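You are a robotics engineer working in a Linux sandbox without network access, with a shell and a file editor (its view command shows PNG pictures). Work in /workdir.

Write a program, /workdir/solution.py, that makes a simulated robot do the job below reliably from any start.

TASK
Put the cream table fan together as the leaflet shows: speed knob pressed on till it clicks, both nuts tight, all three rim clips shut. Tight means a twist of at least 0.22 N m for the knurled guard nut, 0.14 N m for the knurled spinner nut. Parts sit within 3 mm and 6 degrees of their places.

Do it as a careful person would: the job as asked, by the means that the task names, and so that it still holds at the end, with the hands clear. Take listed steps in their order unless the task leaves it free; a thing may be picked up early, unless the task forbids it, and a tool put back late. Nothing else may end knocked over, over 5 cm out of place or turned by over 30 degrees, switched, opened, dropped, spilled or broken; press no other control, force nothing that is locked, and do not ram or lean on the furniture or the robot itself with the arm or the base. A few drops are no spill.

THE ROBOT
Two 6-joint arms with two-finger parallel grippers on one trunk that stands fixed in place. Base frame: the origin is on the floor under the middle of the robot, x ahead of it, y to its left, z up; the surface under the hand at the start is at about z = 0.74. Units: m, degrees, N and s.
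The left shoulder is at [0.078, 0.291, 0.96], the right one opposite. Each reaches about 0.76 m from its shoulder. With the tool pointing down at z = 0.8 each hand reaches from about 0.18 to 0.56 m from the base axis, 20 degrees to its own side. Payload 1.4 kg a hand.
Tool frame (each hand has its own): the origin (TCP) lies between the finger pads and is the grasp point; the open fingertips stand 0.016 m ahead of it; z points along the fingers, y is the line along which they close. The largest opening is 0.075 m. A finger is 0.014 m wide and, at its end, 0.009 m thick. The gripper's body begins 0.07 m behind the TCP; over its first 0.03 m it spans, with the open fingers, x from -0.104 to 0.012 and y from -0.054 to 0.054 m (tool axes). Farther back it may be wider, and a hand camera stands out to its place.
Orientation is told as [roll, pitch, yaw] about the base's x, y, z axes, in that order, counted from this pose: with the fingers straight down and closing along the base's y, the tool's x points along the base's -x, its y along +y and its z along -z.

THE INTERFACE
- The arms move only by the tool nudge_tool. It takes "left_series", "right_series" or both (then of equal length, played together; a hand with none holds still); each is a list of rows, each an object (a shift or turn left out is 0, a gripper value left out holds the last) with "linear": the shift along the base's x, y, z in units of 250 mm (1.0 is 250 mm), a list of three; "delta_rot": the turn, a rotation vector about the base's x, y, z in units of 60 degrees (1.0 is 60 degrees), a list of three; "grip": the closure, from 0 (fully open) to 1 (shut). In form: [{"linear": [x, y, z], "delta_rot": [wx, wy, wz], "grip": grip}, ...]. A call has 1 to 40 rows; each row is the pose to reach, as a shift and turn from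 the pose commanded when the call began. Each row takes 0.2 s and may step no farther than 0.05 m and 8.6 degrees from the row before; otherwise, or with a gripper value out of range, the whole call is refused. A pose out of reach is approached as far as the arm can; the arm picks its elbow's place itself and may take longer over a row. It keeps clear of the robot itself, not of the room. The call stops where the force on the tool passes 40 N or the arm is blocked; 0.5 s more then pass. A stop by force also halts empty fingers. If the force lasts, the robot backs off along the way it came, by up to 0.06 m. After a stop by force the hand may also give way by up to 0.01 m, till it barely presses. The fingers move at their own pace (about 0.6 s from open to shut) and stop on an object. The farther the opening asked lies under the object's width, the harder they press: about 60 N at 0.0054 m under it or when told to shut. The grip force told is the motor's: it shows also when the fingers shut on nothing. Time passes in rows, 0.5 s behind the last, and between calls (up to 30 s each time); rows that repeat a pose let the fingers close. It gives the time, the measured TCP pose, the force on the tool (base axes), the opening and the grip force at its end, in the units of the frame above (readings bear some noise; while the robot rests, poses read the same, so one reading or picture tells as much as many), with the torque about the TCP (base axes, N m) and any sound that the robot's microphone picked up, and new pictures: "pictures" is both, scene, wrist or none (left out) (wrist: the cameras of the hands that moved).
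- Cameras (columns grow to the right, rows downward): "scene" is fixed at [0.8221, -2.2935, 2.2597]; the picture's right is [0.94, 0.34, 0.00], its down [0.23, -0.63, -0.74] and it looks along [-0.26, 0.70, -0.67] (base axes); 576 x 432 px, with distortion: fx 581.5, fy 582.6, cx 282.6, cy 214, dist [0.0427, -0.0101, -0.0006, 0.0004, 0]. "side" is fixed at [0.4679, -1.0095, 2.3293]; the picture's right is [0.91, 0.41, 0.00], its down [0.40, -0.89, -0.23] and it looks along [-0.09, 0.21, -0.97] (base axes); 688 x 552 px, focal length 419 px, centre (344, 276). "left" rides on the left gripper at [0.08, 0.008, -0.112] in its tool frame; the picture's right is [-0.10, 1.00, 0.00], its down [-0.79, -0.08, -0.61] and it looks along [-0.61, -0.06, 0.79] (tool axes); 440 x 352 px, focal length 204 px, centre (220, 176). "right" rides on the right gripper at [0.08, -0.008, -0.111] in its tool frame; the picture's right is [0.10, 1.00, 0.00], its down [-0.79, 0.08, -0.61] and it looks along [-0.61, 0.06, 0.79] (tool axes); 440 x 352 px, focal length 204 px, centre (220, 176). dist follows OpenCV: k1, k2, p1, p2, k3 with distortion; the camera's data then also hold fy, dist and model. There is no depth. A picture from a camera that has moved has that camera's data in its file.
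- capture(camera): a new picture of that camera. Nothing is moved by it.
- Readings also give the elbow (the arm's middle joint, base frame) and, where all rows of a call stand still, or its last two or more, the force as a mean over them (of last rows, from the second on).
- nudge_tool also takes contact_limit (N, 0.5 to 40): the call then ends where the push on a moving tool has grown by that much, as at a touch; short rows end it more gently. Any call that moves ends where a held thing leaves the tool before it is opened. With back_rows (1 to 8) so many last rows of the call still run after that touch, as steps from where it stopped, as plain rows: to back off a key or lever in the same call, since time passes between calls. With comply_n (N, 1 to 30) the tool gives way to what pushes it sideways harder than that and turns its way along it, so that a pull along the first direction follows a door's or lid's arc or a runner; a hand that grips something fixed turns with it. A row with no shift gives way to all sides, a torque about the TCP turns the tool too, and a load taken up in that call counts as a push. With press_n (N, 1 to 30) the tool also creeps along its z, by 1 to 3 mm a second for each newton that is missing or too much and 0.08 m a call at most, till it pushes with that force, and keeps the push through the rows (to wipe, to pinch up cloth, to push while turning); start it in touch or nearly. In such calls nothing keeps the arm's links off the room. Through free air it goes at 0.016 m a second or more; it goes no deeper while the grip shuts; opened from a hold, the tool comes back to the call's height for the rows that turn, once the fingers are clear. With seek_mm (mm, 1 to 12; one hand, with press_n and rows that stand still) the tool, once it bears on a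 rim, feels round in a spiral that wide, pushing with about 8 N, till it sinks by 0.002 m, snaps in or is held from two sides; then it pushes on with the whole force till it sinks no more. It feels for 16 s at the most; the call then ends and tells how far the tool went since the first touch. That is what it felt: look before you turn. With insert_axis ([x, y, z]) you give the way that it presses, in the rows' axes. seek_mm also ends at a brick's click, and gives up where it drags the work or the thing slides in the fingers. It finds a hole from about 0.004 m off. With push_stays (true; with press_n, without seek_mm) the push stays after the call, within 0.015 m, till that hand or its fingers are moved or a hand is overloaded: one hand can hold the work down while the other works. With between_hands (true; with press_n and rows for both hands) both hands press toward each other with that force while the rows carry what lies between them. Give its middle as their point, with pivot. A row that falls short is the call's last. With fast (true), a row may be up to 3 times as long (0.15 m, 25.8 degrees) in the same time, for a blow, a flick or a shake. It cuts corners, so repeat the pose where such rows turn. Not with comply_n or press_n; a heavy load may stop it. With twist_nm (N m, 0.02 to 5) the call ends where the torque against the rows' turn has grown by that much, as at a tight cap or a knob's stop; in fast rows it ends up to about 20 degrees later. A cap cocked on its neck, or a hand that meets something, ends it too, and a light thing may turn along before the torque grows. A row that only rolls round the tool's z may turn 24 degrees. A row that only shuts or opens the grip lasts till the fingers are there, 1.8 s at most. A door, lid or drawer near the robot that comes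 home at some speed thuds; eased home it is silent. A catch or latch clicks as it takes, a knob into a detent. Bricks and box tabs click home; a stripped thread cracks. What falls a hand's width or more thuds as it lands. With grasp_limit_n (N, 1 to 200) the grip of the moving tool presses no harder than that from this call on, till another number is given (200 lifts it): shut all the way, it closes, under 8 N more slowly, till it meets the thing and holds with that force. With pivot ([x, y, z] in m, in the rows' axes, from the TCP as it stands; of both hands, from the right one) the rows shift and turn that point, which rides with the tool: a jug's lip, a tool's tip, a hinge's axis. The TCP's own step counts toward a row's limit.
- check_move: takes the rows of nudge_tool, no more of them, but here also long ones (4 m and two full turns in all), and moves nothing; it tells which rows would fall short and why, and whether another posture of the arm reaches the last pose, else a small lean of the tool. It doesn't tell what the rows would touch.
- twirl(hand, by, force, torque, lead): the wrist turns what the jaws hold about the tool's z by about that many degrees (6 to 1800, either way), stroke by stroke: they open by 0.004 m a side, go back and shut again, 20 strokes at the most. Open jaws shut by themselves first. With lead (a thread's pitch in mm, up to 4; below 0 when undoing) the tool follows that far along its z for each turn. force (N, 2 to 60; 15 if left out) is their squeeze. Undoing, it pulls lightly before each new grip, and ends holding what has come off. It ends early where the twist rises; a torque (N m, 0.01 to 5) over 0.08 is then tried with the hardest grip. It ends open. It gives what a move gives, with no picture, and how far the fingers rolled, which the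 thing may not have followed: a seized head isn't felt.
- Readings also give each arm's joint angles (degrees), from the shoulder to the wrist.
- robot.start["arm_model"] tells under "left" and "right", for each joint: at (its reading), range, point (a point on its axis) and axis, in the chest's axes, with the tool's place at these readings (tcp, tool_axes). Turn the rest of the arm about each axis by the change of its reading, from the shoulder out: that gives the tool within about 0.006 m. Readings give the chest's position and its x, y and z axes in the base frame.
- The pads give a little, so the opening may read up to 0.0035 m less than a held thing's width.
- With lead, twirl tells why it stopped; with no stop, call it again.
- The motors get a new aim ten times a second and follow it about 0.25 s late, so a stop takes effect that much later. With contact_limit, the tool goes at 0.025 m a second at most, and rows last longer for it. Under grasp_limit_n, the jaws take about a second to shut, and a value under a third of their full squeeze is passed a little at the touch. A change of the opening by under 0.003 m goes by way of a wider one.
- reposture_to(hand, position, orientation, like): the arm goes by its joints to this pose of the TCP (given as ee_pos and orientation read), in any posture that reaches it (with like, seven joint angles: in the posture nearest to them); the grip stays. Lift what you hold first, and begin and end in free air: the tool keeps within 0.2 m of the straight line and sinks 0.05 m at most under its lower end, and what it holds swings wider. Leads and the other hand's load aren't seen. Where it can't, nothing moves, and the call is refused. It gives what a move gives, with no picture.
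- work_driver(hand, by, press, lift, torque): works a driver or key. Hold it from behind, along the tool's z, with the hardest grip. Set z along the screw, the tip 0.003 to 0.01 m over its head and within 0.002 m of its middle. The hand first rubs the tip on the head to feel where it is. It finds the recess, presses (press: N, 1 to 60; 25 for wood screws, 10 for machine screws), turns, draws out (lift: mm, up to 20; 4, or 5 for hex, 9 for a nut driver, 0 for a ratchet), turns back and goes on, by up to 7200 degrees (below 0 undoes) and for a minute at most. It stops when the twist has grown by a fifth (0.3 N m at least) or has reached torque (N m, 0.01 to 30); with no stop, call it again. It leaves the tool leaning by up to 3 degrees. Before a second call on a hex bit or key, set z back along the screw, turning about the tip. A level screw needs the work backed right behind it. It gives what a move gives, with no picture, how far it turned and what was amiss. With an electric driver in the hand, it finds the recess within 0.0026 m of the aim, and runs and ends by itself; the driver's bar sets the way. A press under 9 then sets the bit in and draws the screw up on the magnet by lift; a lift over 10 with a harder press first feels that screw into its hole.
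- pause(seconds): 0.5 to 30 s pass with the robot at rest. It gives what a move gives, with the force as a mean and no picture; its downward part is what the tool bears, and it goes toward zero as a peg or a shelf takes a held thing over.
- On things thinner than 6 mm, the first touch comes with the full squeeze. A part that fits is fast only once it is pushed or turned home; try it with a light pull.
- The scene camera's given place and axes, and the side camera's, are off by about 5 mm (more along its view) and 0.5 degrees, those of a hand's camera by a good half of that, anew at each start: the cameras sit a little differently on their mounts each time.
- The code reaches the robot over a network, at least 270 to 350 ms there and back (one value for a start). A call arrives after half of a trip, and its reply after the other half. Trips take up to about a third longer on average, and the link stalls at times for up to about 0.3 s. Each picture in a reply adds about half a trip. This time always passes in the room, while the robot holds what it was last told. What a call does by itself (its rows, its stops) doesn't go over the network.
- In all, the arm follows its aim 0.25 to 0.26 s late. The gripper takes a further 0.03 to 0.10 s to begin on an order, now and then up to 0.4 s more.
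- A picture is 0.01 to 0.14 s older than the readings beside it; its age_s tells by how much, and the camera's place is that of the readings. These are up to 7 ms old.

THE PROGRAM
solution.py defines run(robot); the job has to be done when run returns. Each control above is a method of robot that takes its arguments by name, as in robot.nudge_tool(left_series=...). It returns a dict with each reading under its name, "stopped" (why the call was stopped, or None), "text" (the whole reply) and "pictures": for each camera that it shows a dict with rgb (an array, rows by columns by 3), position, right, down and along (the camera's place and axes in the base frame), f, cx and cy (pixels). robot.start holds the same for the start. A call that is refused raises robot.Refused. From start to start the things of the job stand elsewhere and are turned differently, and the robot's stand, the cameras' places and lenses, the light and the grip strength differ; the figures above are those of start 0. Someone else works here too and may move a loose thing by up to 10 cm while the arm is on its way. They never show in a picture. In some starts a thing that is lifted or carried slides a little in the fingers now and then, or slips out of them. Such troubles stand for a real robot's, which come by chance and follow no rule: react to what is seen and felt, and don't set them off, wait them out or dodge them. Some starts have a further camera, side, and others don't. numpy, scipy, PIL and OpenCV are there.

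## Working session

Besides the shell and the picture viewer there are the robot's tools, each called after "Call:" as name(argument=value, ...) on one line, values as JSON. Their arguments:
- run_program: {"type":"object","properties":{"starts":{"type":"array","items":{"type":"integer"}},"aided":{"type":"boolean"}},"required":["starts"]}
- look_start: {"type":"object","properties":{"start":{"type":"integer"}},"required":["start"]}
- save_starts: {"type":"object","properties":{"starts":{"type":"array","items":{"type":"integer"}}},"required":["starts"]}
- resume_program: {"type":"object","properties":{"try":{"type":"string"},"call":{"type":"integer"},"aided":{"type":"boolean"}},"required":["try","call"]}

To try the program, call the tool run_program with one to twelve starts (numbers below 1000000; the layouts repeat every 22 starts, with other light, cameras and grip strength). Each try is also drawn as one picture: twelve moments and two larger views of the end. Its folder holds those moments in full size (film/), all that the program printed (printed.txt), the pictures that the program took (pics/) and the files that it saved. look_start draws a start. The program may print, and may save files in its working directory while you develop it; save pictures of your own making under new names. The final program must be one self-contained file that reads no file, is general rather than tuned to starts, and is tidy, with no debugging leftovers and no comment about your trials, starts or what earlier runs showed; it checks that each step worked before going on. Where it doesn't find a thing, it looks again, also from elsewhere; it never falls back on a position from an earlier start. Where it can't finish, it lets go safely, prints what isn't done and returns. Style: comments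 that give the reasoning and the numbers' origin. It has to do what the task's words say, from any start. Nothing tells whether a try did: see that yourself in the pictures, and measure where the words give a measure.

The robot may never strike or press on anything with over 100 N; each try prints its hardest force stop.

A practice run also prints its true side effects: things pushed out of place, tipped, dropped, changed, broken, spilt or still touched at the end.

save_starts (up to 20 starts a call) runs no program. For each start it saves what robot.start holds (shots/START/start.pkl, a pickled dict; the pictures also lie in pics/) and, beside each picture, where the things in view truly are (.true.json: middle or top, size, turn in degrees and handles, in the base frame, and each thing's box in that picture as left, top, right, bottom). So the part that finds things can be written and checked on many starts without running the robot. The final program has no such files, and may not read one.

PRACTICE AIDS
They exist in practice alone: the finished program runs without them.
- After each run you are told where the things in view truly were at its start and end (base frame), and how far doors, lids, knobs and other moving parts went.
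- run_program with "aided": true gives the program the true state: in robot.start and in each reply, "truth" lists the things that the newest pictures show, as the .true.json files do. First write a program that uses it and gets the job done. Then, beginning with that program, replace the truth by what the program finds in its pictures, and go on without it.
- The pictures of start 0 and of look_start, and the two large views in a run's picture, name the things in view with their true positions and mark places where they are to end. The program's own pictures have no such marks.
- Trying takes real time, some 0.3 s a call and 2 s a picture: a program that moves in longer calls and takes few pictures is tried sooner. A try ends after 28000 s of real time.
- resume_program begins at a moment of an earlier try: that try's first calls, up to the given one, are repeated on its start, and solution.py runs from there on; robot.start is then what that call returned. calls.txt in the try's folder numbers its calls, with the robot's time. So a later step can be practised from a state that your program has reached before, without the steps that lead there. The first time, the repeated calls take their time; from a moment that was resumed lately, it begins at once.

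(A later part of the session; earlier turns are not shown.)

```bash
cd /workdir && wc -l src/*.py && cat src/a_base.py src/c_move.py
```

```text
   302 src/a_base.py
   193 src/b_calib.py
   164 src/c_move.py
   171 src/d_fit.py
    78 src/d_tint.py
   156 src/e_shapes.py
   204 src/f_plan.py
   180 src/g_find.py
   319 src/h_carry.py
   441 src/i_build.py
  2208 total
from functools import lru_cache

import cv2
import numpy as np
import scipy.sparse as sparse
from scipy.spatial import cKDTree
from scipy.spatial.distance import cdist
from scipy.spatial.transform import Rotation

HANDS = ("left", "right")
UP = np.array([0.0, 0.0, 1.0])
TABLE = 0.74                        # height of the bench, from the task
DOWN = np.diag([-1.0, 1.0, -1.0])   # tool axes at orientation [0, 0, 0]
OPEN = 0.075                        # widest opening of the fingers
REAL_JOINTS = [0, 1, 3, 4, 5, 6]    # the readings list a third joint that does not move


class Trouble(Exception):
    """A step that cannot be done."""


# ---------------------------------------------------------------- geometry

def norm(v):
    return np.linalg.norm(v, axis=-1)


def unit(v):
    return np.asarray(v) / np.maximum(norm(v), 1e-12)[..., None]


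def turn(rotvec):
    """Rotation matrices of rotation vectors (radians)."""
    rotvec = np.asarray(rotvec, float)
    return Rotation.from_rotvec(rotvec.reshape(-1, 3)).as_matrix().reshape(rotvec.shape + (3,))


def rotvec(R):
    return Rotation.from_matrix(np.reshape(R, (-1, 3, 3))).as_rotvec().reshape(np.shape(R)[:-1])


def about(axis, degrees):
    return turn(np.radians(degrees)[..., None] * np.asarray(axis, float))


def spin(degrees):
    return about(UP, np.asarray(degrees, float))


def inverse(R):
    return np.swapaxes(R, -1, -2)


def apply(R, v):
    return np.einsum("...ij,...j->...i", R, v)


def wrap(degrees, period=360.0):
    return (degrees + period / 2) % period - period / 2


def bearing(v):
    v = np.asarray(v)
    return np.degrees(np.arctan2(v[..., 1], v[..., 0]))


def heading(degrees):
    a = np.radians(degrees)
    return np.stack([np.cos(a), np.sin(a), np.zeros_like(a)], -1)


def angle_about(axis, u, v):
    """Signed angle (radians) that takes u to v round the axis."""
    return np.arctan2(np.cross(u, v) @ axis, (u * v).sum(-1) - (u @ axis) * (v @ axis))


def relative(frame, pose):
    """A pose, told in a frame."""
    return frame[1].T @ (pose[0] - frame[0]), frame[1].T @ pose[1]


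def compose(frame, pose):
    return frame[0] + apply(frame[1], pose[0]), frame[1] @ pose[1]


def raised(pose, height):
    return pose[0] + height * UP, pose[1]


def grid(*axes):
    """All combinations of the axes' values, as one flat array for each axis."""
    return [values.ravel() for values in np.meshgrid(*axes, indexing="ij")]


def tool(azimuth, lean, roll=0.0):
    """Tool axes: fingers leaning from straight down towards an azimuth, then rolled."""
    return spin(azimuth) @ about([0, -1, 0], np.asarray(lean, float)) @ DOWN @ spin(roll)


# ---------------------------------------------------------------- arms

class Chain:
    """Geometry of a six-joint arm, given at the joint angles `home`."""

    def __init__(self, home, limits, points, axes, tcp, frame):
        self.home, self.limits, self.points, self.axes, self.tcp, self.frame = home, limits, points, axes, tcp, frame

    def moved(self, shift, R):
        return Chain(self.home, self.limits, self.points @ R.T + shift, self.axes @ R.T,
                     R @ self.tcp + shift, R @ self.frame)

    def forward(self, q):
        """TCP, tool axes, and each joint's point and axis, for any stack of joint angles."""
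        R, t = np.broadcast_to(np.eye(3), q.shape[:-1] + (3, 3)), np.zeros(q.shape[:-1] + (3,))
        points, axes = [], []
        for i in range(6):
            points.append(R @ self.points[i] + t)
            axes.append(R @ self.axes[i])
            R = R @ turn((q[..., i] - self.home[i])[..., None] * self.axes[i])
            t = points[-1] - R @ self.points[i]
        return R @ self.tcp + t, R @ self.frame, np.stack(points, -2), np.stack(axes, -2)

    def solve(self, p, R):
        """Joint angles (elbow up) for any stack of poses; NaN where out of reach.

        Joints 2 to 4 are parallel and joints 5 and 6 meet in a point that lies in the
        arm's plane, so the angles follow one after the other."""
        P, A = self.points, self.axes
        normal, z0 = A[1], self.frame[:, 2]
        wrist0 = P[5] + A[5] * ((P[4] - P[5]) @ A[5])
        wrist = p + R @ (self.frame.T @ (wrist0 - self.tcp))
        d1 = angle_about(A[0], np.cross(normal, UP), wrist - P[0])
        undo = turn(-d1[..., None] * A[0])
        wrist, R = apply(undo, wrist - P[0]) + P[0], undo @ R
        side = np.sign(np.cross(normal, z0) @ A[4])
        pitch = angle_about(normal, A[4], side * np.cross(normal, R[..., 2]))
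        pitched = turn(pitch[..., None] * normal)
        R = inverse(pitched) @ R
        d5 = angle_about(A[4], z0, R[..., 2])
        d6 = angle_about(A[5], self.frame[:, 0], apply(turn(-d5[..., None] * A[4]), R[..., 0]))
        span = wrist + pitched @ (P[3] - wrist0) - P[1]
        upper, fore = P[2] - P[1], P[3] - P[2]
        bend = (norm(span) ** 2 - upper @ upper - fore @ fore) / (2 * norm(upper) * norm(fore))
        d3 = np.arccos(np.clip(bend, -1, 1)) - angle_about(normal, upper, fore)
        d2 = angle_about(normal, upper + turn(d3[..., None] * normal) @ fore, span)
        q = self.home + np.stack([d1, d2, d3, pitch - d2 - d3, d5, d6], -1)
        middle = self.limits.mean(1)
        q = middle + wrap(q - middle, 2 * np.pi)
        return np.where((np.abs(bend) < 1)[..., None], q, np.nan)


class Arm:
    """One arm: its readings, and the errors that separate them from the truth."""

    # Rough masses (kg) of the links behind joints 2 to 6; they only shape the sag,
    # whose size is calibrated.
    MASSES = (1.3, 0.9, 0.4, 0.4, 0.7)
    # The errors: 6 joint zeros (rad); the camera's shift (m) and turn (rad) on its mount; the sag
    # of joints 2 to 4 (rad per N m); the shoulder's shift and turn on the trunk.
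    EXPECTED = np.r_[np.zeros(12), np.radians([0.05, 0.13, 0.33]), np.zeros(6)]
    SPREAD = np.r_[np.radians([2, 0.5, 0.5, 2, 2, 2]), [0.004] * 3, np.radians([0.25] * 3),
                   np.radians([0.015, 0.05, 0.08]), [0.0015] * 3, np.radians([0.3] * 3)]
    # Play in the gears (rad): the upright first joint trails its motor, the wrist
    # joints hang to the side that gravity pulls them to.
    TRAIL = np.radians(0.11)
    HANG = np.radians([0, 0, 0, 0.2, 0.25, 0])

    def __init__(self, start, name):
        model = start["arm_model"][name]
        self.name = name
        self.side = 1 if name == "left" else -1
        self.told = Chain(np.radians(model["at"])[REAL_JOINTS], np.radians(model["range"])[REAL_JOINTS],
                          np.array(model["point"])[REAL_JOINTS], unit(np.array(model["axis"])[REAL_JOINTS]),
                          np.array(model["tcp"]), turn(rotvec(np.array(model["tool_axes"]).T))
                          ).moved(np.array(start["chest position"]), np.array(start["chest axes"]).T)
        self.levelled = self.told       # the same arm, once the trunk's own lean is known
        self.q = self.told.home.copy()  # joint readings
        self.trailing = 0.0             # side of the first joint's play, -1 to 1
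        self.set_errors(self.EXPECTED)

    def set_errors(self, errors):
        self.errors = errors.copy()
        self.shoulder = self.levelled.points[0]
        R = turn(errors[18:21])
        chain = self.levelled.moved(errors[15:18] + self.shoulder - R @ self.shoulder, R)
        self.forward, self.solve = chain.forward, chain.solve

    def margin(self, q):
        """Degrees by which true joint angles keep from the nearest limit (-99 where out of reach).

        The straight arm is a limit too: each mm of reach that is left counts as 1.5 degrees."""
        P, A = self.told.points, self.told.axes
        upper, fore = P[2] - P[1], P[3] - P[2]
        bend = q[..., 2] - self.told.home[2] + angle_about(A[1], upper, fore)
        reach = 1500 * (norm(upper) + norm(fore)) * (1 - np.cos(bend / 2))
        q = q - self.errors[:6]
        room = np.degrees(np.minimum(q - self.told.limits[:, 0], self.told.limits[:, 1] - q))
        return np.nan_to_num(np.minimum(room.min(-1), reach), nan=-99.0)

    def weight(self, q):
        """Torque of gravity about each joint."""
        _, R, P, A = self.told.forward(q)
        middles = ((P[..., 1, :] + P[..., 2, :]) / 2, (P[..., 2, :] + P[..., 3, :]) / 2,
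                   P[..., 3, :], P[..., 4, :], P[..., 5, :] + 0.03 * R[..., 2])
        torque = np.zeros(q.shape)
        for link, (middle, mass) in enumerate(zip(middles, self.MASSES), 1):
            moment = np.cross(middle[..., None, :] - P, -9.8 * mass * UP)
            torque[..., :link + 1] += (moment * A).sum(-1)[..., :link + 1]
        return torque

    def bias(self, q, trailing):
        """What the true joint angles have beyond the readings q."""
        torque = self.weight(q)
        bias = self.errors[:6] + self.HANG * np.tanh(torque / 0.1)
        bias[..., 0] -= self.TRAIL * trailing
        bias[..., 1:4] += self.errors[12:15] * torque[..., 1:4]
        return bias

    def correct(self, q, trailing, p, R):
        """True pose of something on the hand that is read at p, R."""
        p0, R0 = self.told.forward(q)[:2]
        p1, R1 = self.forward(q + self.bias(q, trailing))[:2]
        return p1 + R1 @ R0.T @ (p - p0), R1 @ R0.T @ R

    def note(self, reply):
        """Take over the readings of a reply."""
        axes = Rotation.from_euler("xyz", reply[self.name + "_orientation"], degrees=True).as_matrix() @ DOWN
        self.read = np.array(reply[self.name + "_ee_pos"]), axes
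        q = np.radians(reply[self.name + "_joint angles"])[REAL_JOINTS]
        finer = self.told.solve(*self.read)     # the pose is told more finely than the angles
        if np.abs(finer - q).max() < 0.02:
            q = finer
        self.trailing = float(np.clip(self.trailing + (q[0] - self.q[0]) / self.TRAIL, -1, 1))
        self.q = q
        self.width = reply[self.name + "_grip_width"]
        self.gripping = reply[self.name + "_grasp_force"] > 5

    def pose(self):
        """True pose of the tool."""
        return self.correct(self.q, self.trailing, *self.read)

    def joints(self):
        """True joint angles."""
        return self.q + self.bias(self.q, self.trailing)

    def reading_for(self, q):
        """The poses that are read when the true joint angles are q."""
        near = q - self.bias(q - self.errors[:6], self.trailing)
        return self.told.forward(q - self.bias(near, self.trailing))[:2]


# ---------------------------------------------------------------- cameras

class View:
    """A picture of a hand's camera, with the camera's true place."""

    def __init__(self, arm, picture, other):
        self.arm, self.q, self.trailing = arm, arm.q.copy(), arm.trailing
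        self.width, self.read_tool = arm.width, arm.read
        self.others = hand_solids(other.pose(), other.width)
        self.rgb = np.asarray(picture["rgb"])[..., :3]
        self.f = picture["f"]
        # The data count from a pixel's corner, the arrays from its middle.
        self.centre = np.array([picture["cx"], picture["cy"]]) - 0.5
        axes = np.array([picture["right"], picture["down"], picture["along"]]).T
        self.read = np.array(picture["position"], float), turn(rotvec(axes))
        self.p, self.R = self.modelled()
        self._levels = self._covered = None

    def modelled(self):
        """The camera's place as the arm's readings and errors give it."""
        p, R = self.arm.correct(self.q, self.trailing, *self.read)
        hand = R @ self.read[1].T @ self.read_tool[1]
        return p + hand @ self.arm.errors[6:9], turn(hand @ self.arm.errors[9:12]) @ R

    def tool(self):
        """The tool's pose that goes with the camera's place."""
        p, R = self.arm.correct(self.q, self.trailing, *self.read_tool)
        eye, axes = self.modelled()
        return self.p + self.R @ axes.T @ (p - eye), self.R @ axes.T @ R

    def levels(self):
        if self._levels is None:
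            self._levels = cv2.GaussianBlur(self.rgb.astype(np.float32), (0, 0), 0.5)
        return self._levels

    def covered(self):
        if self._covered is None:
            self._covered = gripper_mask(self, 2)
        return self._covered

    def project(self, points):
        local = (points - self.p) @ self.R
        return self.f * local[..., :2] / np.maximum(local[..., 2:], 1e-3) + self.centre

    def rays(self, pixels):
        flat = (np.asarray(pixels, float) - self.centre) / self.f
        return unit(np.concatenate([flat, np.ones_like(flat[..., :1])], -1) @ self.R.T)

    def on_plane(self, pixels, z):
        rays = self.rays(pixels)
        return self.p + rays * ((z - self.p[2]) / rays[..., 2:])


# ---------------------------------------------------------------- clearance

# Cross-sections of a finger: tool z, least and greatest x, thickness (from the task's
# figures and from the outline that one hand's camera sees of the other).
FINGER = np.array([[0.016, -0.008, 0.007, 0.006], [0.008, -0.015, 0.008, 0.009], [0.0, -0.021, 0.008, 0.010],
                   [-0.012, -0.031, 0.009, 0.014], [-0.025, -0.043, 0.009, 0.020], [-0.04, -0.058, 0.010, 0.030],
                   [-0.053, -0.092, 0.011, 0.038], [-0.066, -0.095, 0.012, 0.038]])
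FINGER_POINTS = np.array([[x, y, z] for z, x0, x1, thick in FINGER for y in (0.0, thick)
                          for x in np.linspace(x0, x1, 2 + int((x1 - x0) / 0.014))])
# Balls (x, y, z, radius) round the gripper's body, its motor, the camera and the camera's stalk.
HAND_BALLS = np.array([[x, y, -0.078, 0.017] for x in (-0.088, -0.06, -0.032, -0.004) for y in (-0.039, -0.013, 0.013, 0.039)]
                      + [[-0.044, 0, z, 0.031] for z in (-0.105, -0.135, -0.165)]
                      + [[0.088, y, -0.12, 0.016] for y in (-0.007, 0.007)]
                      + [[x, 0, -0.121, 0.012] for x in (0.02, 0.04, 0.06)])
FINGER_COUNT = 2 * len(FINGER_POINTS)


def arm_balls(arm, q, width):
    """Centres and radii of balls that cover the fingers (first), the hand and the arm."""
    p, R, P, _ = arm.forward(q)
    finger = FINGER_POINTS + [0, width / 2, 0]
    local = np.r_[finger, finger * [1, -1, 1], HAND_BALLS[:, :3]]
    along = np.linspace(0, 1, 6)[:, None]
    centres = np.concatenate([p[..., None, :] + local @ inverse(R), P[..., 4:5, :],
                              P[..., 3:4, :] * (1 - along) + P[..., 2:3, :] * along], -2)
    return centres, np.r_[np.zeros(FINGER_COUNT), HAND_BALLS[:, 3], 0.04, [0.045] * 6]


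def tube(inner, outer, low, high, centre=(0.0, 0.0)):
    """Distance function of an upright tube; with an inner radius of 0 it is a full cylinder."""
    def distance(points):
        radius = norm(points[..., :2] - centre)
        out = np.maximum(radius - outer, inner - radius) if inner else radius - outer
        up = np.maximum(points[..., 2] - high, low - points[..., 2])
        return np.hypot(np.maximum(out, 0), np.maximum(up, 0)) + np.minimum(np.maximum(out, up), 0)
    return distance


def box(centre, half, R=np.eye(3)):
    """Distance function of a box."""
    def distance(points):
        out = np.abs((points - centre) @ R) - half
        return norm(np.maximum(out, 0)) + np.minimum(out.max(-1), 0)
    return distance


def clearance(obstacles, centres, radii):
    gap = np.full(centres.shape[:-2], 1.0)
    for distance in obstacles:
        gap = np.minimum(gap, (distance(centres) - radii).min(-1))
    return gap


def blend(start, end, shares):
    """Poses on the straight way between two poses."""
    (p0, R0), (p1, R1) = start, end
    shares = np.asarray(shares, float)[:, None]
    return p0 + shares * (p1 - p0), turn(shares * rotvec(R1 @ R0.T)) @ R0


# ---------------------------------------------------------------- motion

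STIFFNESS = 600.0   # N per m by which the command lies beyond what the hand touches


class Body:
    """The robot's controls, in true poses."""

    def __init__(self, robot):
        self.robot = robot
        self.arms = [Arm(robot.start, name) for name in HANDS]
        self.left, self.right = self.arms
        self.take(robot.start)
        for arm in self.arms:
            arm.aim = arm.read      # the pose commanded last, from which a call's rows count

    def other(self, arm):
        return self.left if arm is self.right else self.right

    def take(self, reply):
        for arm in self.arms:
            arm.note(reply)
        return reply

    def look(self, arm):
        return View(arm, self.robot.capture(camera=arm.name)["pictures"][arm.name], self.other(arm))

    def play(self, arm, p, R, width=None, **options):
        """Command a series of poses, given as they are read."""
        rows = [{"linear": (shift / 0.25).tolist(), "delta_rot": (np.degrees(swing) / 60).tolist()}
                for shift, swing in zip(p - arm.aim[0], rotvec(R @ arm.aim[1].T))]
        if width is not None:
            for row in rows:
                row["grip"] = float(np.clip(1 - width / OPEN, 0, 1))
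        try:
            reply = self.take(self.robot.nudge_tool(**{arm.name + "_series": rows}, **options))
        except self.robot.Refused as why:
            raise Trouble(f"a move of the {arm.name} hand was refused: {why}")
        # After a stop or a press the robot goes on from where the hand is.
        arm.aim = arm.read if reply["stopped"] or "press_n" in options else (p[-1], R[-1])
        return reply

    def stay(self, arm, rows, **options):
        """Play rows that stand still."""
        return self.play(arm, np.array([arm.aim[0]] * rows), np.array([arm.aim[1]] * rows), **options)

    def lag(self, arm, push=0.0):
        """The shift and turn by which the command lies beyond the hand, with a push (N) downward added.

        Friction and a load account for a centimetre at most; any more would press on something."""
        shift, swing = arm.aim[0] - arm.read[0], rotvec(arm.aim[1] @ arm.read[1].T)
        return (shift * 0.01 / max(norm(shift), 0.01) - push / STIFFNESS * UP,
                turn(swing * 0.06 / max(norm(swing), 0.06)))

    def follow(self, arm, path, lead=(np.zeros(3), np.eye(3)), step=0.035, swing=7.5, **options):
        """Follow a dense path of true joint angles, easing in and out; returns the last reply.

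        lead: a shift and turn by which the command is to run ahead of the path."""
        p, R = arm.reading_for(path)
        p, R = np.r_[[arm.aim[0]], p + lead[0]], np.r_[[arm.aim[1]], lead[1] @ R]
        cost = np.maximum(norm(np.diff(p, axis=0)) / step, np.degrees(norm(rotvec(R[1:] @ inverse(R[:-1])))) / swing)
        cost = np.r_[0, np.cumsum(cost + 1e-9)]
        count = int(np.ceil(cost[-1])) + 1
        pace = np.r_[0.5, np.ones(count - 2), 0.5] if count > 2 else np.array([0.5, 0.5])
        places = np.interp(np.cumsum(pace) / pace.sum() * cost[-1], cost, np.arange(len(cost)))
        poses = [blend((p[k], R[k]), (p[k + 1], R[k + 1]), [place - k])
                 for place, k in zip(places, np.minimum(places.astype(int), len(p) - 2))]
        p, R = (np.concatenate(part + part[-1:]) for part in zip(*poses))
        for first in range(0, len(p), 40):
            reply = self.play(arm, p[first:first + 40], R[first:first + 40], **options)
            if reply["stopped"]:
                break
        return reply

    def trace(self, arm, p, R, **options):
        """Go through a dense series of true poses."""
        path = arm.solve(p, R)
        if np.isnan(path).any():
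            raise Trouble(f"the {arm.name} hand cannot reach {np.round(p[-1], 3)}")
        return self.follow(arm, path, **options)

    def line(self, arm, p, R=None, **options):
        """Go straight to a true pose."""
        start = arm.pose()
        return self.trace(arm, *blend(start, (p, start[1] if R is None else R), np.linspace(0, 1, 11)[1:]), **options)

    def settle(self, arm, p, R, within=0.0006, tries=6):
        """Work off what the joints' friction leaves undone of a small move; returns what is left."""
        for _ in range(tries):
            now = arm.pose()
            if norm(p - now[0]) < within and np.degrees(norm(rotvec(R @ now[1].T))) < 1000 * within:
                break
            self.line(arm, p, R, lead=self.lag(arm), step=0.01, swing=4)
        return norm(p - arm.pose()[0])

    def lean_on(self, arm, push=0.0):
        """Push down with so many N from where the hand is; with none, the hand goes slack."""
        return self.follow(arm, arm.joints()[None], lead=(-push / STIFFNESS * UP, np.eye(3)), step=0.004)

    def grip(self, arm, width, force=200.0):
        """Open the fingers to a width, or shut them (width 0) with a force."""
        return self.stay(arm, 3, width=width, grasp_limit_n=force)
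```

```bash
cd /workdir && cat src/d_fit.py src/d_tint.py src/e_shapes.py
```

```text
# ---------------------------------------------------------------- fitting shapes to pictures

def circle(radius, z, centre=(0.0, 0.0)):
    count = 72 if radius > 0.03 else 36
    return heading(np.arange(count) * 360 / count) * radius + [*centre, z]


def lathe(*profile, centre=(0.0, 0.0)):
    return np.concatenate([circle(radius, z, centre) for radius, z in profile])


def block(x, y, z):
    return np.array([[a, b, c] for a in x for b in y for c in z])


def hull_of(pixels):
    """Indices of the convex outline, in the order in which (dy, -dx) points outward."""
    return cv2.convexHull(pixels.astype(np.float32), clockwise=False, returnPoints=False)[:, 0]


def inside(outline, pixels, grow):
    """Which pixels lie in a convex outline that is grown by so many pixels."""
    sides = unit(np.roll(outline, -1, 0) - outline)
    normals = np.c_[sides[:, 1], -sides[:, 0]]
    return (pixels @ normals.T - (outline * normals).sum(1)).max(1) < grow


def hand_solids(tool_pose, width):
    """Convex pieces of a hand: each finger in two parts, the body and the motor."""
    finger = FINGER_POINTS + [0, width / 2, 0]
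    parts = [piece * [1, side, 1] for side in (1, -1)
             for piece in (finger[finger[:, 2] > -0.045], finger[finger[:, 2] < -0.035])]
    parts += [block((-0.104, 0.012), (-0.054, 0.054), (-0.056, -0.09)),
              lathe((0.03, -0.09), (0.03, -0.2), centre=(-0.044, 0))]
    return [tool_pose[0] + part @ tool_pose[1].T for part in parts]


def gripper_mask(view, grow):
    """Pixels that the camera's own gripper covers."""
    mask = np.zeros(view.rgb.shape[:2], np.uint8)
    for solid in hand_solids(view.tool(), view.width):
        cv2.fillConvexPoly(mask, cv2.convexHull(view.project(solid).round().astype(np.int32)), 1)
    return cv2.dilate(mask, np.ones((2 * grow + 1,) * 2, np.uint8)) > 0


class Shape:
    """What a thing shows to a camera, in its own frame (z up from its foot).

    solids: convex clouds of points; the outline of their union counts.
    marks:  convex clouds that stand out from the solids by their colour.
    rings:  flat closed curves, each with what to expect of the brightness: +1 brighter inside,
            -1 darker inside, 0 either, WIRE a thin bright line."""

    def __init__(self, solids=(), marks=(), rings=()):
        self.solids, self.marks, self.rings = list(solids), list(marks), list(rings)

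    def contour(self, view, pose, covers):
        """Visible contour points (own frame), their outward normals in the picture, and their kinds."""
        place = lambda points: pose[0] + points @ pose[1].T

        def outline(points):
            pixels = view.project(points)
            return pixels[hull_of(pixels)], norm(points.mean(0) - view.p)

        in_front = lambda points: ((points - view.p) @ view.R[:, 2]).min() > 0.03
        blinds = [outline(c) for c in covers if in_front(c)]
        own = [outline(place(s)) for s in self.solids]
        found = [np.zeros((0, 6))]
        items = [(s, 0) for s in self.solids + self.marks] + self.rings
        for k, (points, kind) in enumerate(items):
            if not in_front(place(points)):
                continue
            pixels = view.project(place(points))
            order = hull_of(pixels)
            order = np.r_[order, order[0]]
            length = np.r_[0, np.cumsum(norm(np.diff(pixels[order], axis=0)))]
            at = np.arange(0.5, length[-1], max(1.5, length[-1] / 150))
            walk = lambda values, s: np.stack([np.interp(s % length[-1], length, c) for c in values[order].T], 1)
            local = walk(points, at)
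            world = place(local)
            where, tangent = view.project(world), unit(walk(pixels, at + 1) - walk(pixels, at - 1))
            keep = ((where > 4) & (where < np.array(view.rgb.shape[1::-1]) - 5)).all(1)
            keep[keep] = ~view.covered()[where[keep, 1].astype(int), where[keep, 0].astype(int)]
            for shade, depth in blinds:
                keep &= ~(inside(shade, where, 2) & (norm(world - view.p) > depth - 0.01))
            for j, (shade, depth) in enumerate(own):
                if k < len(own) and j != k:
                    keep &= ~inside(shade, where, 1)
                elif len(own) <= k < len(own) + len(self.marks):
                    keep &= ~(inside(shade, where, 1) & (norm(place(points).mean(0) - view.p) > depth + 0.004))
            found.append(np.c_[local, tangent[:, 1], -tangent[:, 0], np.full(len(at), kind)][keep])
        found = np.concatenate(found)
        return found[:, :3], found[:, 3:5], found[:, 5]


WIRE = 2


def find_edges(view, pixels, normals, kinds, reach):
    """How far along each normal the best edge lies (pixels), and how strong it is."""
    steps = np.arange(-reach - 2, reach + 2.01, 0.5)
    spots = pixels[:, None] + steps[:, None] * normals[:, None]
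    along = normals[:, None, ::-1] * [1, -1]
    profile = sum(cv2.remap(view.levels(), (spots + s * along).astype(np.float32), None, cv2.INTER_CUBIC,
                            borderMode=cv2.BORDER_REPLICATE) for s in (-0.7, 0, 0.7)) / 3
    slope = profile[:, 4:-2] - profile[:, 2:-4]
    light = profile.mean(2)
    ridge = light[:, 3:-3] - (light[:, :-6] + light[:, 6:]) / 2
    kinds = kinds[:, None]
    # A change of hue counts double: cream and the bench may be equally bright.
    mean = slope.mean(2)
    strength = np.sqrt(mean ** 2 + 4 * slope.var(2))
    strength = np.where(kinds == 0, strength, np.where(kinds == WIRE, ridge, strength * (kinds * mean < 0)))
    steps = steps[3:-3]
    peak = (strength[:, 1:-1] >= strength[:, :-2]) & (strength[:, 1:-1] > strength[:, 2:])
    worth = peak * np.sqrt(np.maximum(strength[:, 1:-1], 0)) * np.exp(-0.5 * (steps[1:-1] / reach) ** 2)
    row, best = np.arange(len(pixels)), worth.argmax(1) + 1
    a, b, c = (strength[row, best + d] for d in (-1, 0, 1))
    offset = steps[best] + 0.5 * np.clip((a - c) / np.minimum(2 * (a - 2 * b + c), -1e-6), -0.5, 0.5)
    return offset, b * (worth.max(1) > 0)


class Fit:
    """A pose found by fit(), with the share of the visible contour that the pictures bear out."""

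    def __init__(self, pose, support):
        self.pose, self.support = pose, support


EDGE = 6.0      # grey levels per pixel from which a change is an edge, not grain


def fit(shape, views, guess, doubt, reaches, covers=(), axes=np.eye(3)):
    """Move a shape from a guessed pose till its contours lie on the edges in the views.

    doubt: how far the guess may be off along the three axes (m) and about them (degrees).
    reaches: how far (pixels) edges are sought, round by round."""
    p, R = guess
    axes = np.kron(np.eye(2), axes)
    # Glare swells or shrinks a whole outline by a quarter pixel; each view gets a term for that.
    pull = np.eye(6 + len(views)) / 0.25 ** 2
    pull[:6, :6] = axes / np.maximum(np.r_[doubt[:3], np.radians(doubt[3:])], 1e-6) ** 2 @ axes.T
    for reach in reaches:
        slopes, offsets, strengths, owners = [], [], [], []
        for k, view in enumerate(views):
            local, normals, kinds = shape.contour(view, (p, R), list(covers) + view.others)
            if len(local) < 6:
                continue
            lever = local @ R.T
            offset, strength = find_edges(view, view.project(p + lever), normals, kinds, reach)
            seen = (p + lever - view.p) @ view.R
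            by_shift = np.c_[normals, -(normals * seen[:, :2]).sum(1) / seen[:, 2]] * (view.f / seen[:, 2:]) @ view.R.T
            slopes.append(np.c_[by_shift, np.cross(lever, by_shift), kinds != WIRE])
            offsets.append(offset)
            strengths.append(strength)
            owners.append(np.full(len(local), k))
        if not slopes:
            return Fit(guess, 0.0)
        slopes, offsets, strengths, owners = map(np.concatenate, (slopes, offsets, strengths, owners))
        J = np.c_[slopes[:, :6], slopes[:, 6:] * (owners[:, None] == np.arange(len(views)))]
        away = np.r_[p - guess[0], rotvec(R @ guess[1].T), np.zeros(len(views))]
        step = np.zeros(J.shape[1])
        for tolerance in np.geomspace(reach, reach / 4, 4):
            # Neighbouring contour points err together, so each counts as good to a pixel only.
            weight = np.clip(strengths / (2 * EDGE), 0, 1) ** 2 / (1 + ((offsets - J @ step) / tolerance) ** 2) ** 2
            step = np.linalg.solve(J.T @ (J * weight[:, None]) + pull, J.T @ (weight * offsets) - pull @ away)
        p, R = p + step[:3], turn(step[3:6]) @ R
    good = (np.abs(offsets - J @ step) < 0.8) & (strengths > EDGE)
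    return Fit((p, R), good.sum() / max(len(good), 30))     # a scrap of contour proves nothing


# ---------------------------------------------------------------- finding things by their colour

BLUE, LIGHT = np.eye(2)


def tint_at(views, points, mix, covers=()):
    """A mix of blueness and brightness at a table of points: the median over the views, NaN where none sees.

    Glare, and whatever stands higher or lower than the points, falls elsewhere in each view and drops out."""
    seen = []
    for view in views:
        logs = np.log(view.levels() + 12)       # as logarithms, to which the exposure only adds
        image = (mix[0] * (logs[..., 2] - logs[..., 0]) + mix[1] * logs.mean(2)).astype(np.float32)
        image[view.covered()] = np.nan
        for solid in list(covers) + view.others:
            if ((solid - view.p) @ view.R[:, 2]).min() > 0.03:
                cv2.fillConvexPoly(image, cv2.convexHull(view.project(solid).round().astype(np.int32)), np.nan)
        pixels = np.clip(view.project(points), -9, 9999).astype(np.float32)
        seen.append(cv2.remap(image, pixels, None, cv2.INTER_LINEAR, borderValue=np.nan))
    seen = np.sort(seen, 0)
    count = np.isfinite(seen).sum(0, keepdims=True)
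    return (np.take_along_axis(seen, (count - 1) // 2, 0) + np.take_along_axis(seen, count // 2, 0))[0] / 2


def summit(places, marks):
    """The middle of the highest peak in a series of marks; None where there is no peak."""
    best = marks.argmax()
    if marks[best] <= max(np.median(marks), 0):
        return None
    weight = np.maximum(marks - (marks[best] + np.median(marks)) / 2, 0) * (np.abs(places - places[best]) < 7)
    return float(weight @ places / weight.sum())


class Sign:
    """Level patches at one height of a thing that stand out from their surroundings by a tint."""

    CELL = 0.0025   # of the map in which they are sought: about a pixel at the distance of the bench

    def __init__(self, height, mix, patches, holes=()):
        self.height, self.mix, self.patches, self.holes = height, mix, patches, holes

    def stencil(self, yaw):
        """Masks of the patches, and of them together with a band round them."""
        size = max(norm(patch[:, :2]).max() for patch in self.patches)
        band = int(np.clip(0.7 * size, 0.01, 0.02) / self.CELL)
        half = int(size / self.CELL) + band + 1
        inner = np.zeros((2 * half + 1,) * 2, np.uint8)
        for value, clouds in ((1, self.patches), (0, self.holes)):
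            for cloud in clouds:
                cells = (cloud @ spin(yaw).T)[:, 1::-1] / self.CELL + half
                cv2.fillConvexPoly(inner, cv2.convexHull(cells.round().astype(np.int32)), value)
        window = cv2.dilate(inner, cv2.getStructuringElement(cv2.MORPH_ELLIPSE, (2 * band + 1,) * 2))
        return inner.astype(np.float32), window.astype(np.float32)

    def search(self, views, yaws, allowed):
        """The likeliest places on the bench, best first: likeness (up to 1) and pose of each."""
        x, y = np.meshgrid(np.arange(0.1, 0.95, self.CELL), np.arange(-0.6, 0.6, self.CELL), indexing="ij")
        feet = np.stack([x, y, np.full_like(x, TABLE)], -1)
        image = tint_at(views, feet + self.height * UP, self.mix)
        known = np.isfinite(image).astype(np.float32)
        image = np.nan_to_num(image - np.nanmedian(image))
        total = lambda values, mask: cv2.filter2D(values, -1, mask, borderType=cv2.BORDER_CONSTANT)
        best, best_yaw = np.zeros(x.shape), np.zeros(x.shape)
        for yaw in yaws:
            # The correlation between the stencil and the map, over the cells that were seen.
            inner, window = self.stencil(yaw)
            count = total(known, window) + 1e-3
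            share, mean = total(known, inner) / count, total(image, window) / count
            spread = total(image ** 2, window) / count - mean ** 2 + 0.05 ** 2     # a faint likeness is none
            likeness = (total(image, inner) / count - share * mean) / np.sqrt(np.maximum(share * (1 - share) * spread, 1e-6))
            likeness *= count > 0.7 * window.sum()
            best_yaw[likeness > best] = yaw
            best = np.maximum(best, likeness)
        peaks = (best == cv2.dilate(best, np.ones((11, 11)))) & (best > 0.3)
        peaks[peaks] = allowed(feet[peaks])
        return [(best[peaks][k], (feet[peaks][k], spin(best_yaw[peaks][k]))) for k in np.argsort(-best[peaks])]


# ---------------------------------------------------------------- the fan and its parts
# Sizes in m, measured in close pictures of the hands' cameras. Each thing has its origin in the
# middle of its foot; the fan has it under the shaft, with x along the hinge and the nose at -y.

STEM = np.array([0.0, -0.0976, 0.023])      # foot of the knob's stem
STEM_TOP = 0.033
FACE = 0.1495                               # the motor's face
PIN = 0.027                                 # a pin stands so far to either side on the face, along x
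BOSS_TOP = 0.163                            # thread of the guard nut
COLLAR_TOP = 0.1675                         # the propeller rests here
SHAFT_TOP = 0.2025                          # thread of the spinner nut
BLADE = np.array([[17, -8, 3], [50, -35, 5], [63, -32, 7], [74, -16, 10], [76.5, -1, 12.5], [74, 21, 15.5],
                  [66, 37, 18.5], [49.5, 45.5, 23], [20, 7, 22]]) / 1000
CLIP_TURNS = (90.0, 210.0, 330.0)           # the first clip goes to the fan's back
HINGE = np.array([0.0955, 0.0, 0.006])      # of a clip that lies along x
CLIP_ANGLES = np.array([0.0, 28, 40, 55, 70, 85, 100, 110])     # from under 25 degrees a clip snaps shut


class Thing:
    """A part: how it looks, what room it takes and where it is."""

    def __init__(self, name, shape, sign, bodies, radius, height, period=None, turn_in=None, extra=()):
        self.name, self.shape, self.sign, self.bodies = name, shape, sign, bodies
        self.radius, self.height = radius, height
        self.period = period    # degrees after which it looks the same; None for a round thing
        self.turn_in = turn_in  # tells the turn of a thing whose outline does not
        self.pose = None
        self.strayed = False    # it is no longer at its pose
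        self.holder = self.in_hand = None   # the arm that holds it, and its pose in that tool's frame
        self.on_fan = None      # its pose in the fan's frame, once it has been put there
        self.outline = np.concatenate([cloud[::1 + len(cloud) // 30] for cloud in shape.solids + shape.marks + list(extra)])
        self.span = norm(self.outline[:, :2]).max() + 0.005

    @property
    def p(self):
        return self.pose[0]

    @property
    def yaw(self):
        return float(bearing(self.pose[1][:, 0]))

    @property
    def tilt(self):
        return float(np.degrees(np.arccos(min(self.pose[1][2, 2], 1))))

    def at(self, local):
        return self.pose[0] + np.asarray(local) @ self.pose[1].T

    def distance(self, points, bodies=None):
        local = (points - self.pose[0]) @ self.pose[1]
        # Far from the thing, its distance need not be exact.
        found = np.maximum(norm(local[..., :2]) - self.span, local[..., 2] - self.height)
        near = found < 0.12
        found[near] = np.min([body(local[near]) for body in bodies or self.bodies], 0)
        return found

    def covers(self):
        return [self.at(solid) for solid in self.shape.solids]


def make_fan():
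    base = np.r_[lathe((0.0626, 0.001), (0.0626, 0.013), (0.0606, 0.0226)),
                 lathe((0.0344, 0.001), (0.0344, 0.013), (0.0322, 0.0226), centre=(0, -0.0876))]
    motor = lathe((0.035, 0.072), (0.041, 0.088), (0.041, 0.143), (0.0385, FACE))
    yoke = [block((s * 0.0425, s * 0.0485), (-0.0118, 0.0118), (0.0226, 0.117)) for s in (1, -1)]
    hinge = [lathe((0.0096, s * 0.0485), (0.0096, s * 0.0563))[:, [2, 0, 1]] + [0, 0, 0.1043] for s in (1, -1)]
    shape = Shape([base, motor, lathe((0.0036, COLLAR_TOP), (0.0036, SHAFT_TOP))] + yoke,
                  hinge + [lathe((0.0145, FACE), (0.0145, BOSS_TOP)),
                           lathe((0.003, STEM[2]), (0.003, STEM_TOP), centre=STEM[:2])],
                  [(circle(0.0385, FACE), 1)])
    bodies = [tube(0, 0.063, 0, 0.023), tube(0, 0.049, 0, 0.023, (0, -0.044)), tube(0, 0.035, 0, 0.023, (0, -0.088)),
              tube(0, 0.003, 0, STEM_TOP, STEM[:2]), tube(0, 0.041, 0.07, FACE), tube(0, 0.015, 0.1, BOSS_TOP),
              tube(0, 0.004, 0.1, SHAFT_TOP), box([0, 0, 0.06], [0.057, 0.012, 0.057])]
    sign = Sign(0.02, 0.3 * LIGHT - BLUE, [base])
    return Thing("fan", shape, sign, bodies, 0.063, SHAFT_TOP, 360)


def make_knob():
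    shape = Shape([lathe((0.0133, 0.0008), (0.0133, 0.0165), (0.0122, 0.018))], rings=[(circle(0.0122, 0.018), 0)])
    return Thing("speed knob", shape, Sign(0.014, BLUE, shape.solids), [tube(0, 0.0133, 0, 0.018)], 0.0133, 0.018)


def pin_holes_turn(views, pose, turns, covers):
    """By which of the turns the rear guard lies off a pose: its two pin holes are darker than the plate round them."""
    spots = np.r_[circle(0.0012, 0.0015, (PIN, 0))[::6], circle(0.005, 0.0015, (PIN, 0))[::6]]
    points = pose[0] + spots @ inverse(pose[1] @ spin(np.r_[turns, turns + 180]))
    light = np.array([tint_at([view], points, LIGHT, covers) for view in views])
    dark = np.clip(np.nan_to_num(light[..., 6:].mean(2) - light[..., :6].mean(2)), -0.2, 0.2)
    return summit(turns, dark.reshape(-1, len(turns)).sum(0))


def make_rear_guard():
    pin_holes = [(circle(0.0024, 0.0015, (x, 0)), -1) for x in (PIN, -PIN)]
    shape = Shape(marks=[lathe((0.0899, 0.0315), (0.0899, 0.033))],
                  rings=[(circle(0.0364, 0.0015), 1), (circle(0.0147, 0.0015), -1), (circle(0.0847, 0.032), -1),
                         (circle(0.0599, 0.0024), WIRE), (circle(0.0768, 0.0116), WIRE)] + pin_holes)
    bodies = [tube(0, 0.066, 0, 0.004), tube(0.066, 0.08, 0.002, 0.014), tube(0.08, 0.09, 0.012, 0.034)]
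    sign = Sign(0.0015, LIGHT, [circle(0.0364, 0)], holes=[circle(0.0147, 0)])
    return Thing("rear guard", shape, sign, bodies, 0.09, 0.034, 180, pin_holes_turn, [circle(0.06, 0), circle(0.077, 0.01)])


def make_guard_nut():
    shape = Shape([lathe((0.0221, 0), (0.0221, 0.0148))], rings=[(circle(0.0156, 0.0148), 0)])
    return Thing("guard nut", shape, Sign(0.012, -LIGHT, shape.solids), [tube(0, 0.0222, 0, 0.015)], 0.0222, 0.015)


def make_propeller():
    shape = Shape([lathe((0.0198, 0), (0.0198, 0.0255))] + [BLADE @ spin(a).T for a in (0, 120, 240)],
                  rings=[(circle(0.0198, 0.0255), 0), (circle(0.0037, 0.0255), -1)])
    # A blade is steep at the hub and flattens outward: two slabs stand for it.
    slabs = [box(spin(a) @ [x, y, 0.013], half, spin(a) @ about([1, 0, 0], slope)) for a in (0, 120, 240)
             for x, y, half, slope in ((0.028, 0, [0.01, 0.018, 0.001], 35), (0.057, 0.004, [0.02, 0.04, 0.002], 13))]
    return Thing("propeller", shape, Sign(0.015, BLUE, shape.solids), [tube(0, 0.02, 0, 0.0255)] + slabs, 0.077, 0.0255, 120)


def make_spinner():
    shape = Shape([lathe((0.015, 0.0016), (0.0158, 0.0139), (0.0121, 0.019))], rings=[(circle(0.0121, 0.019), 0)])
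    sign = Sign(0.015, 0.5 * LIGHT - BLUE, [circle(0.015, 0)])
    return Thing("spinner nut", shape, sign, [tube(0, 0.0152, 0, 0.019)], 0.0152, 0.019)


def tab_marks(views, pose, bearings, angles, covers):
    """Blue pixels less other pixels that a clip's tab would cover, for each bearing on the guard and each angle.

    At an angle of 0 the tab hangs down from its hinge, shut."""
    across, along = np.meshgrid(np.linspace(-0.0075, 0.0075, 7), np.linspace(-0.019, 0.001, 8))
    tab = np.c_[0 * across.ravel(), across.ravel(), along.ravel()]
    frames = pose[1] @ spin(bearings)[:, None]
    R = frames @ about([0, -1, 0], np.asarray(angles, float))
    points = (pose[0] + frames @ HINGE)[:, :, None] + tab @ inverse(R)
    marks = np.zeros(R.shape[:2])
    for view in views:
        # The bench and the wires have a blueness of -0.1 to 0.1, the tabs of 0.3 (in glare) to 0.8.
        blue = np.clip((tint_at([view], points.reshape(-1, len(tab), 3), BLUE, covers) - 0.24) / 0.1, -1, 1)
        sight = points.mean(2) - view.p
        area = 0.017 * (0.022 * np.abs((unit(sight) * R[..., 0]).sum(-1)) + 0.002) * (view.f / norm(sight)) ** 2
        marks += area * np.nan_to_num(blue).mean(1).reshape(marks.shape)
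    return marks


def tabs_turn(views, pose, turns, covers):
    """By which of the turns the front guard lies off a pose: its clips are blue, whether open or shut."""
    marks = [tab_marks(views, pose, turns + clip, CLIP_ANGLES, covers).max(1) for clip in CLIP_TURNS]
    return summit(turns, np.maximum(marks, 0).sum(0))


def make_front_guard():
    shape = Shape(marks=[lathe((0.0247, 0.0437), (0.0247, 0.054), (0.022, 0.0565)), lathe((0.0927, 0.0008), (0.0927, 0.0062))],
                  rings=[(circle(0.058, 0.0388), WIRE), (circle(0.0772, 0.0279), WIRE)])
    dome = [(0.0935, 0.007), (0.087, 0.019), (0.079, 0.029), (0.068, 0.035), (0.055, 0.041), (0.036, 0.044), (0.025, 0.0565)]
    clips = [box(spin(a) @ [0.106, 0, 0.008], [0.013, 0.009, 0.007], spin(a)) for a in CLIP_TURNS]
    sign = Sign(0.0565, BLUE, [circle(0.0235, 0)])
    tab_ends = [block([0.115], (-0.009, 0.009), (0.004, 0.014)) @ spin(a).T for a in CLIP_TURNS]
    return Thing("front guard", shape, sign, [tube(0, r, 0, z) for r, z in dome] + clips, 0.0935, 0.0565, 120, tabs_turn, tab_ends)
```

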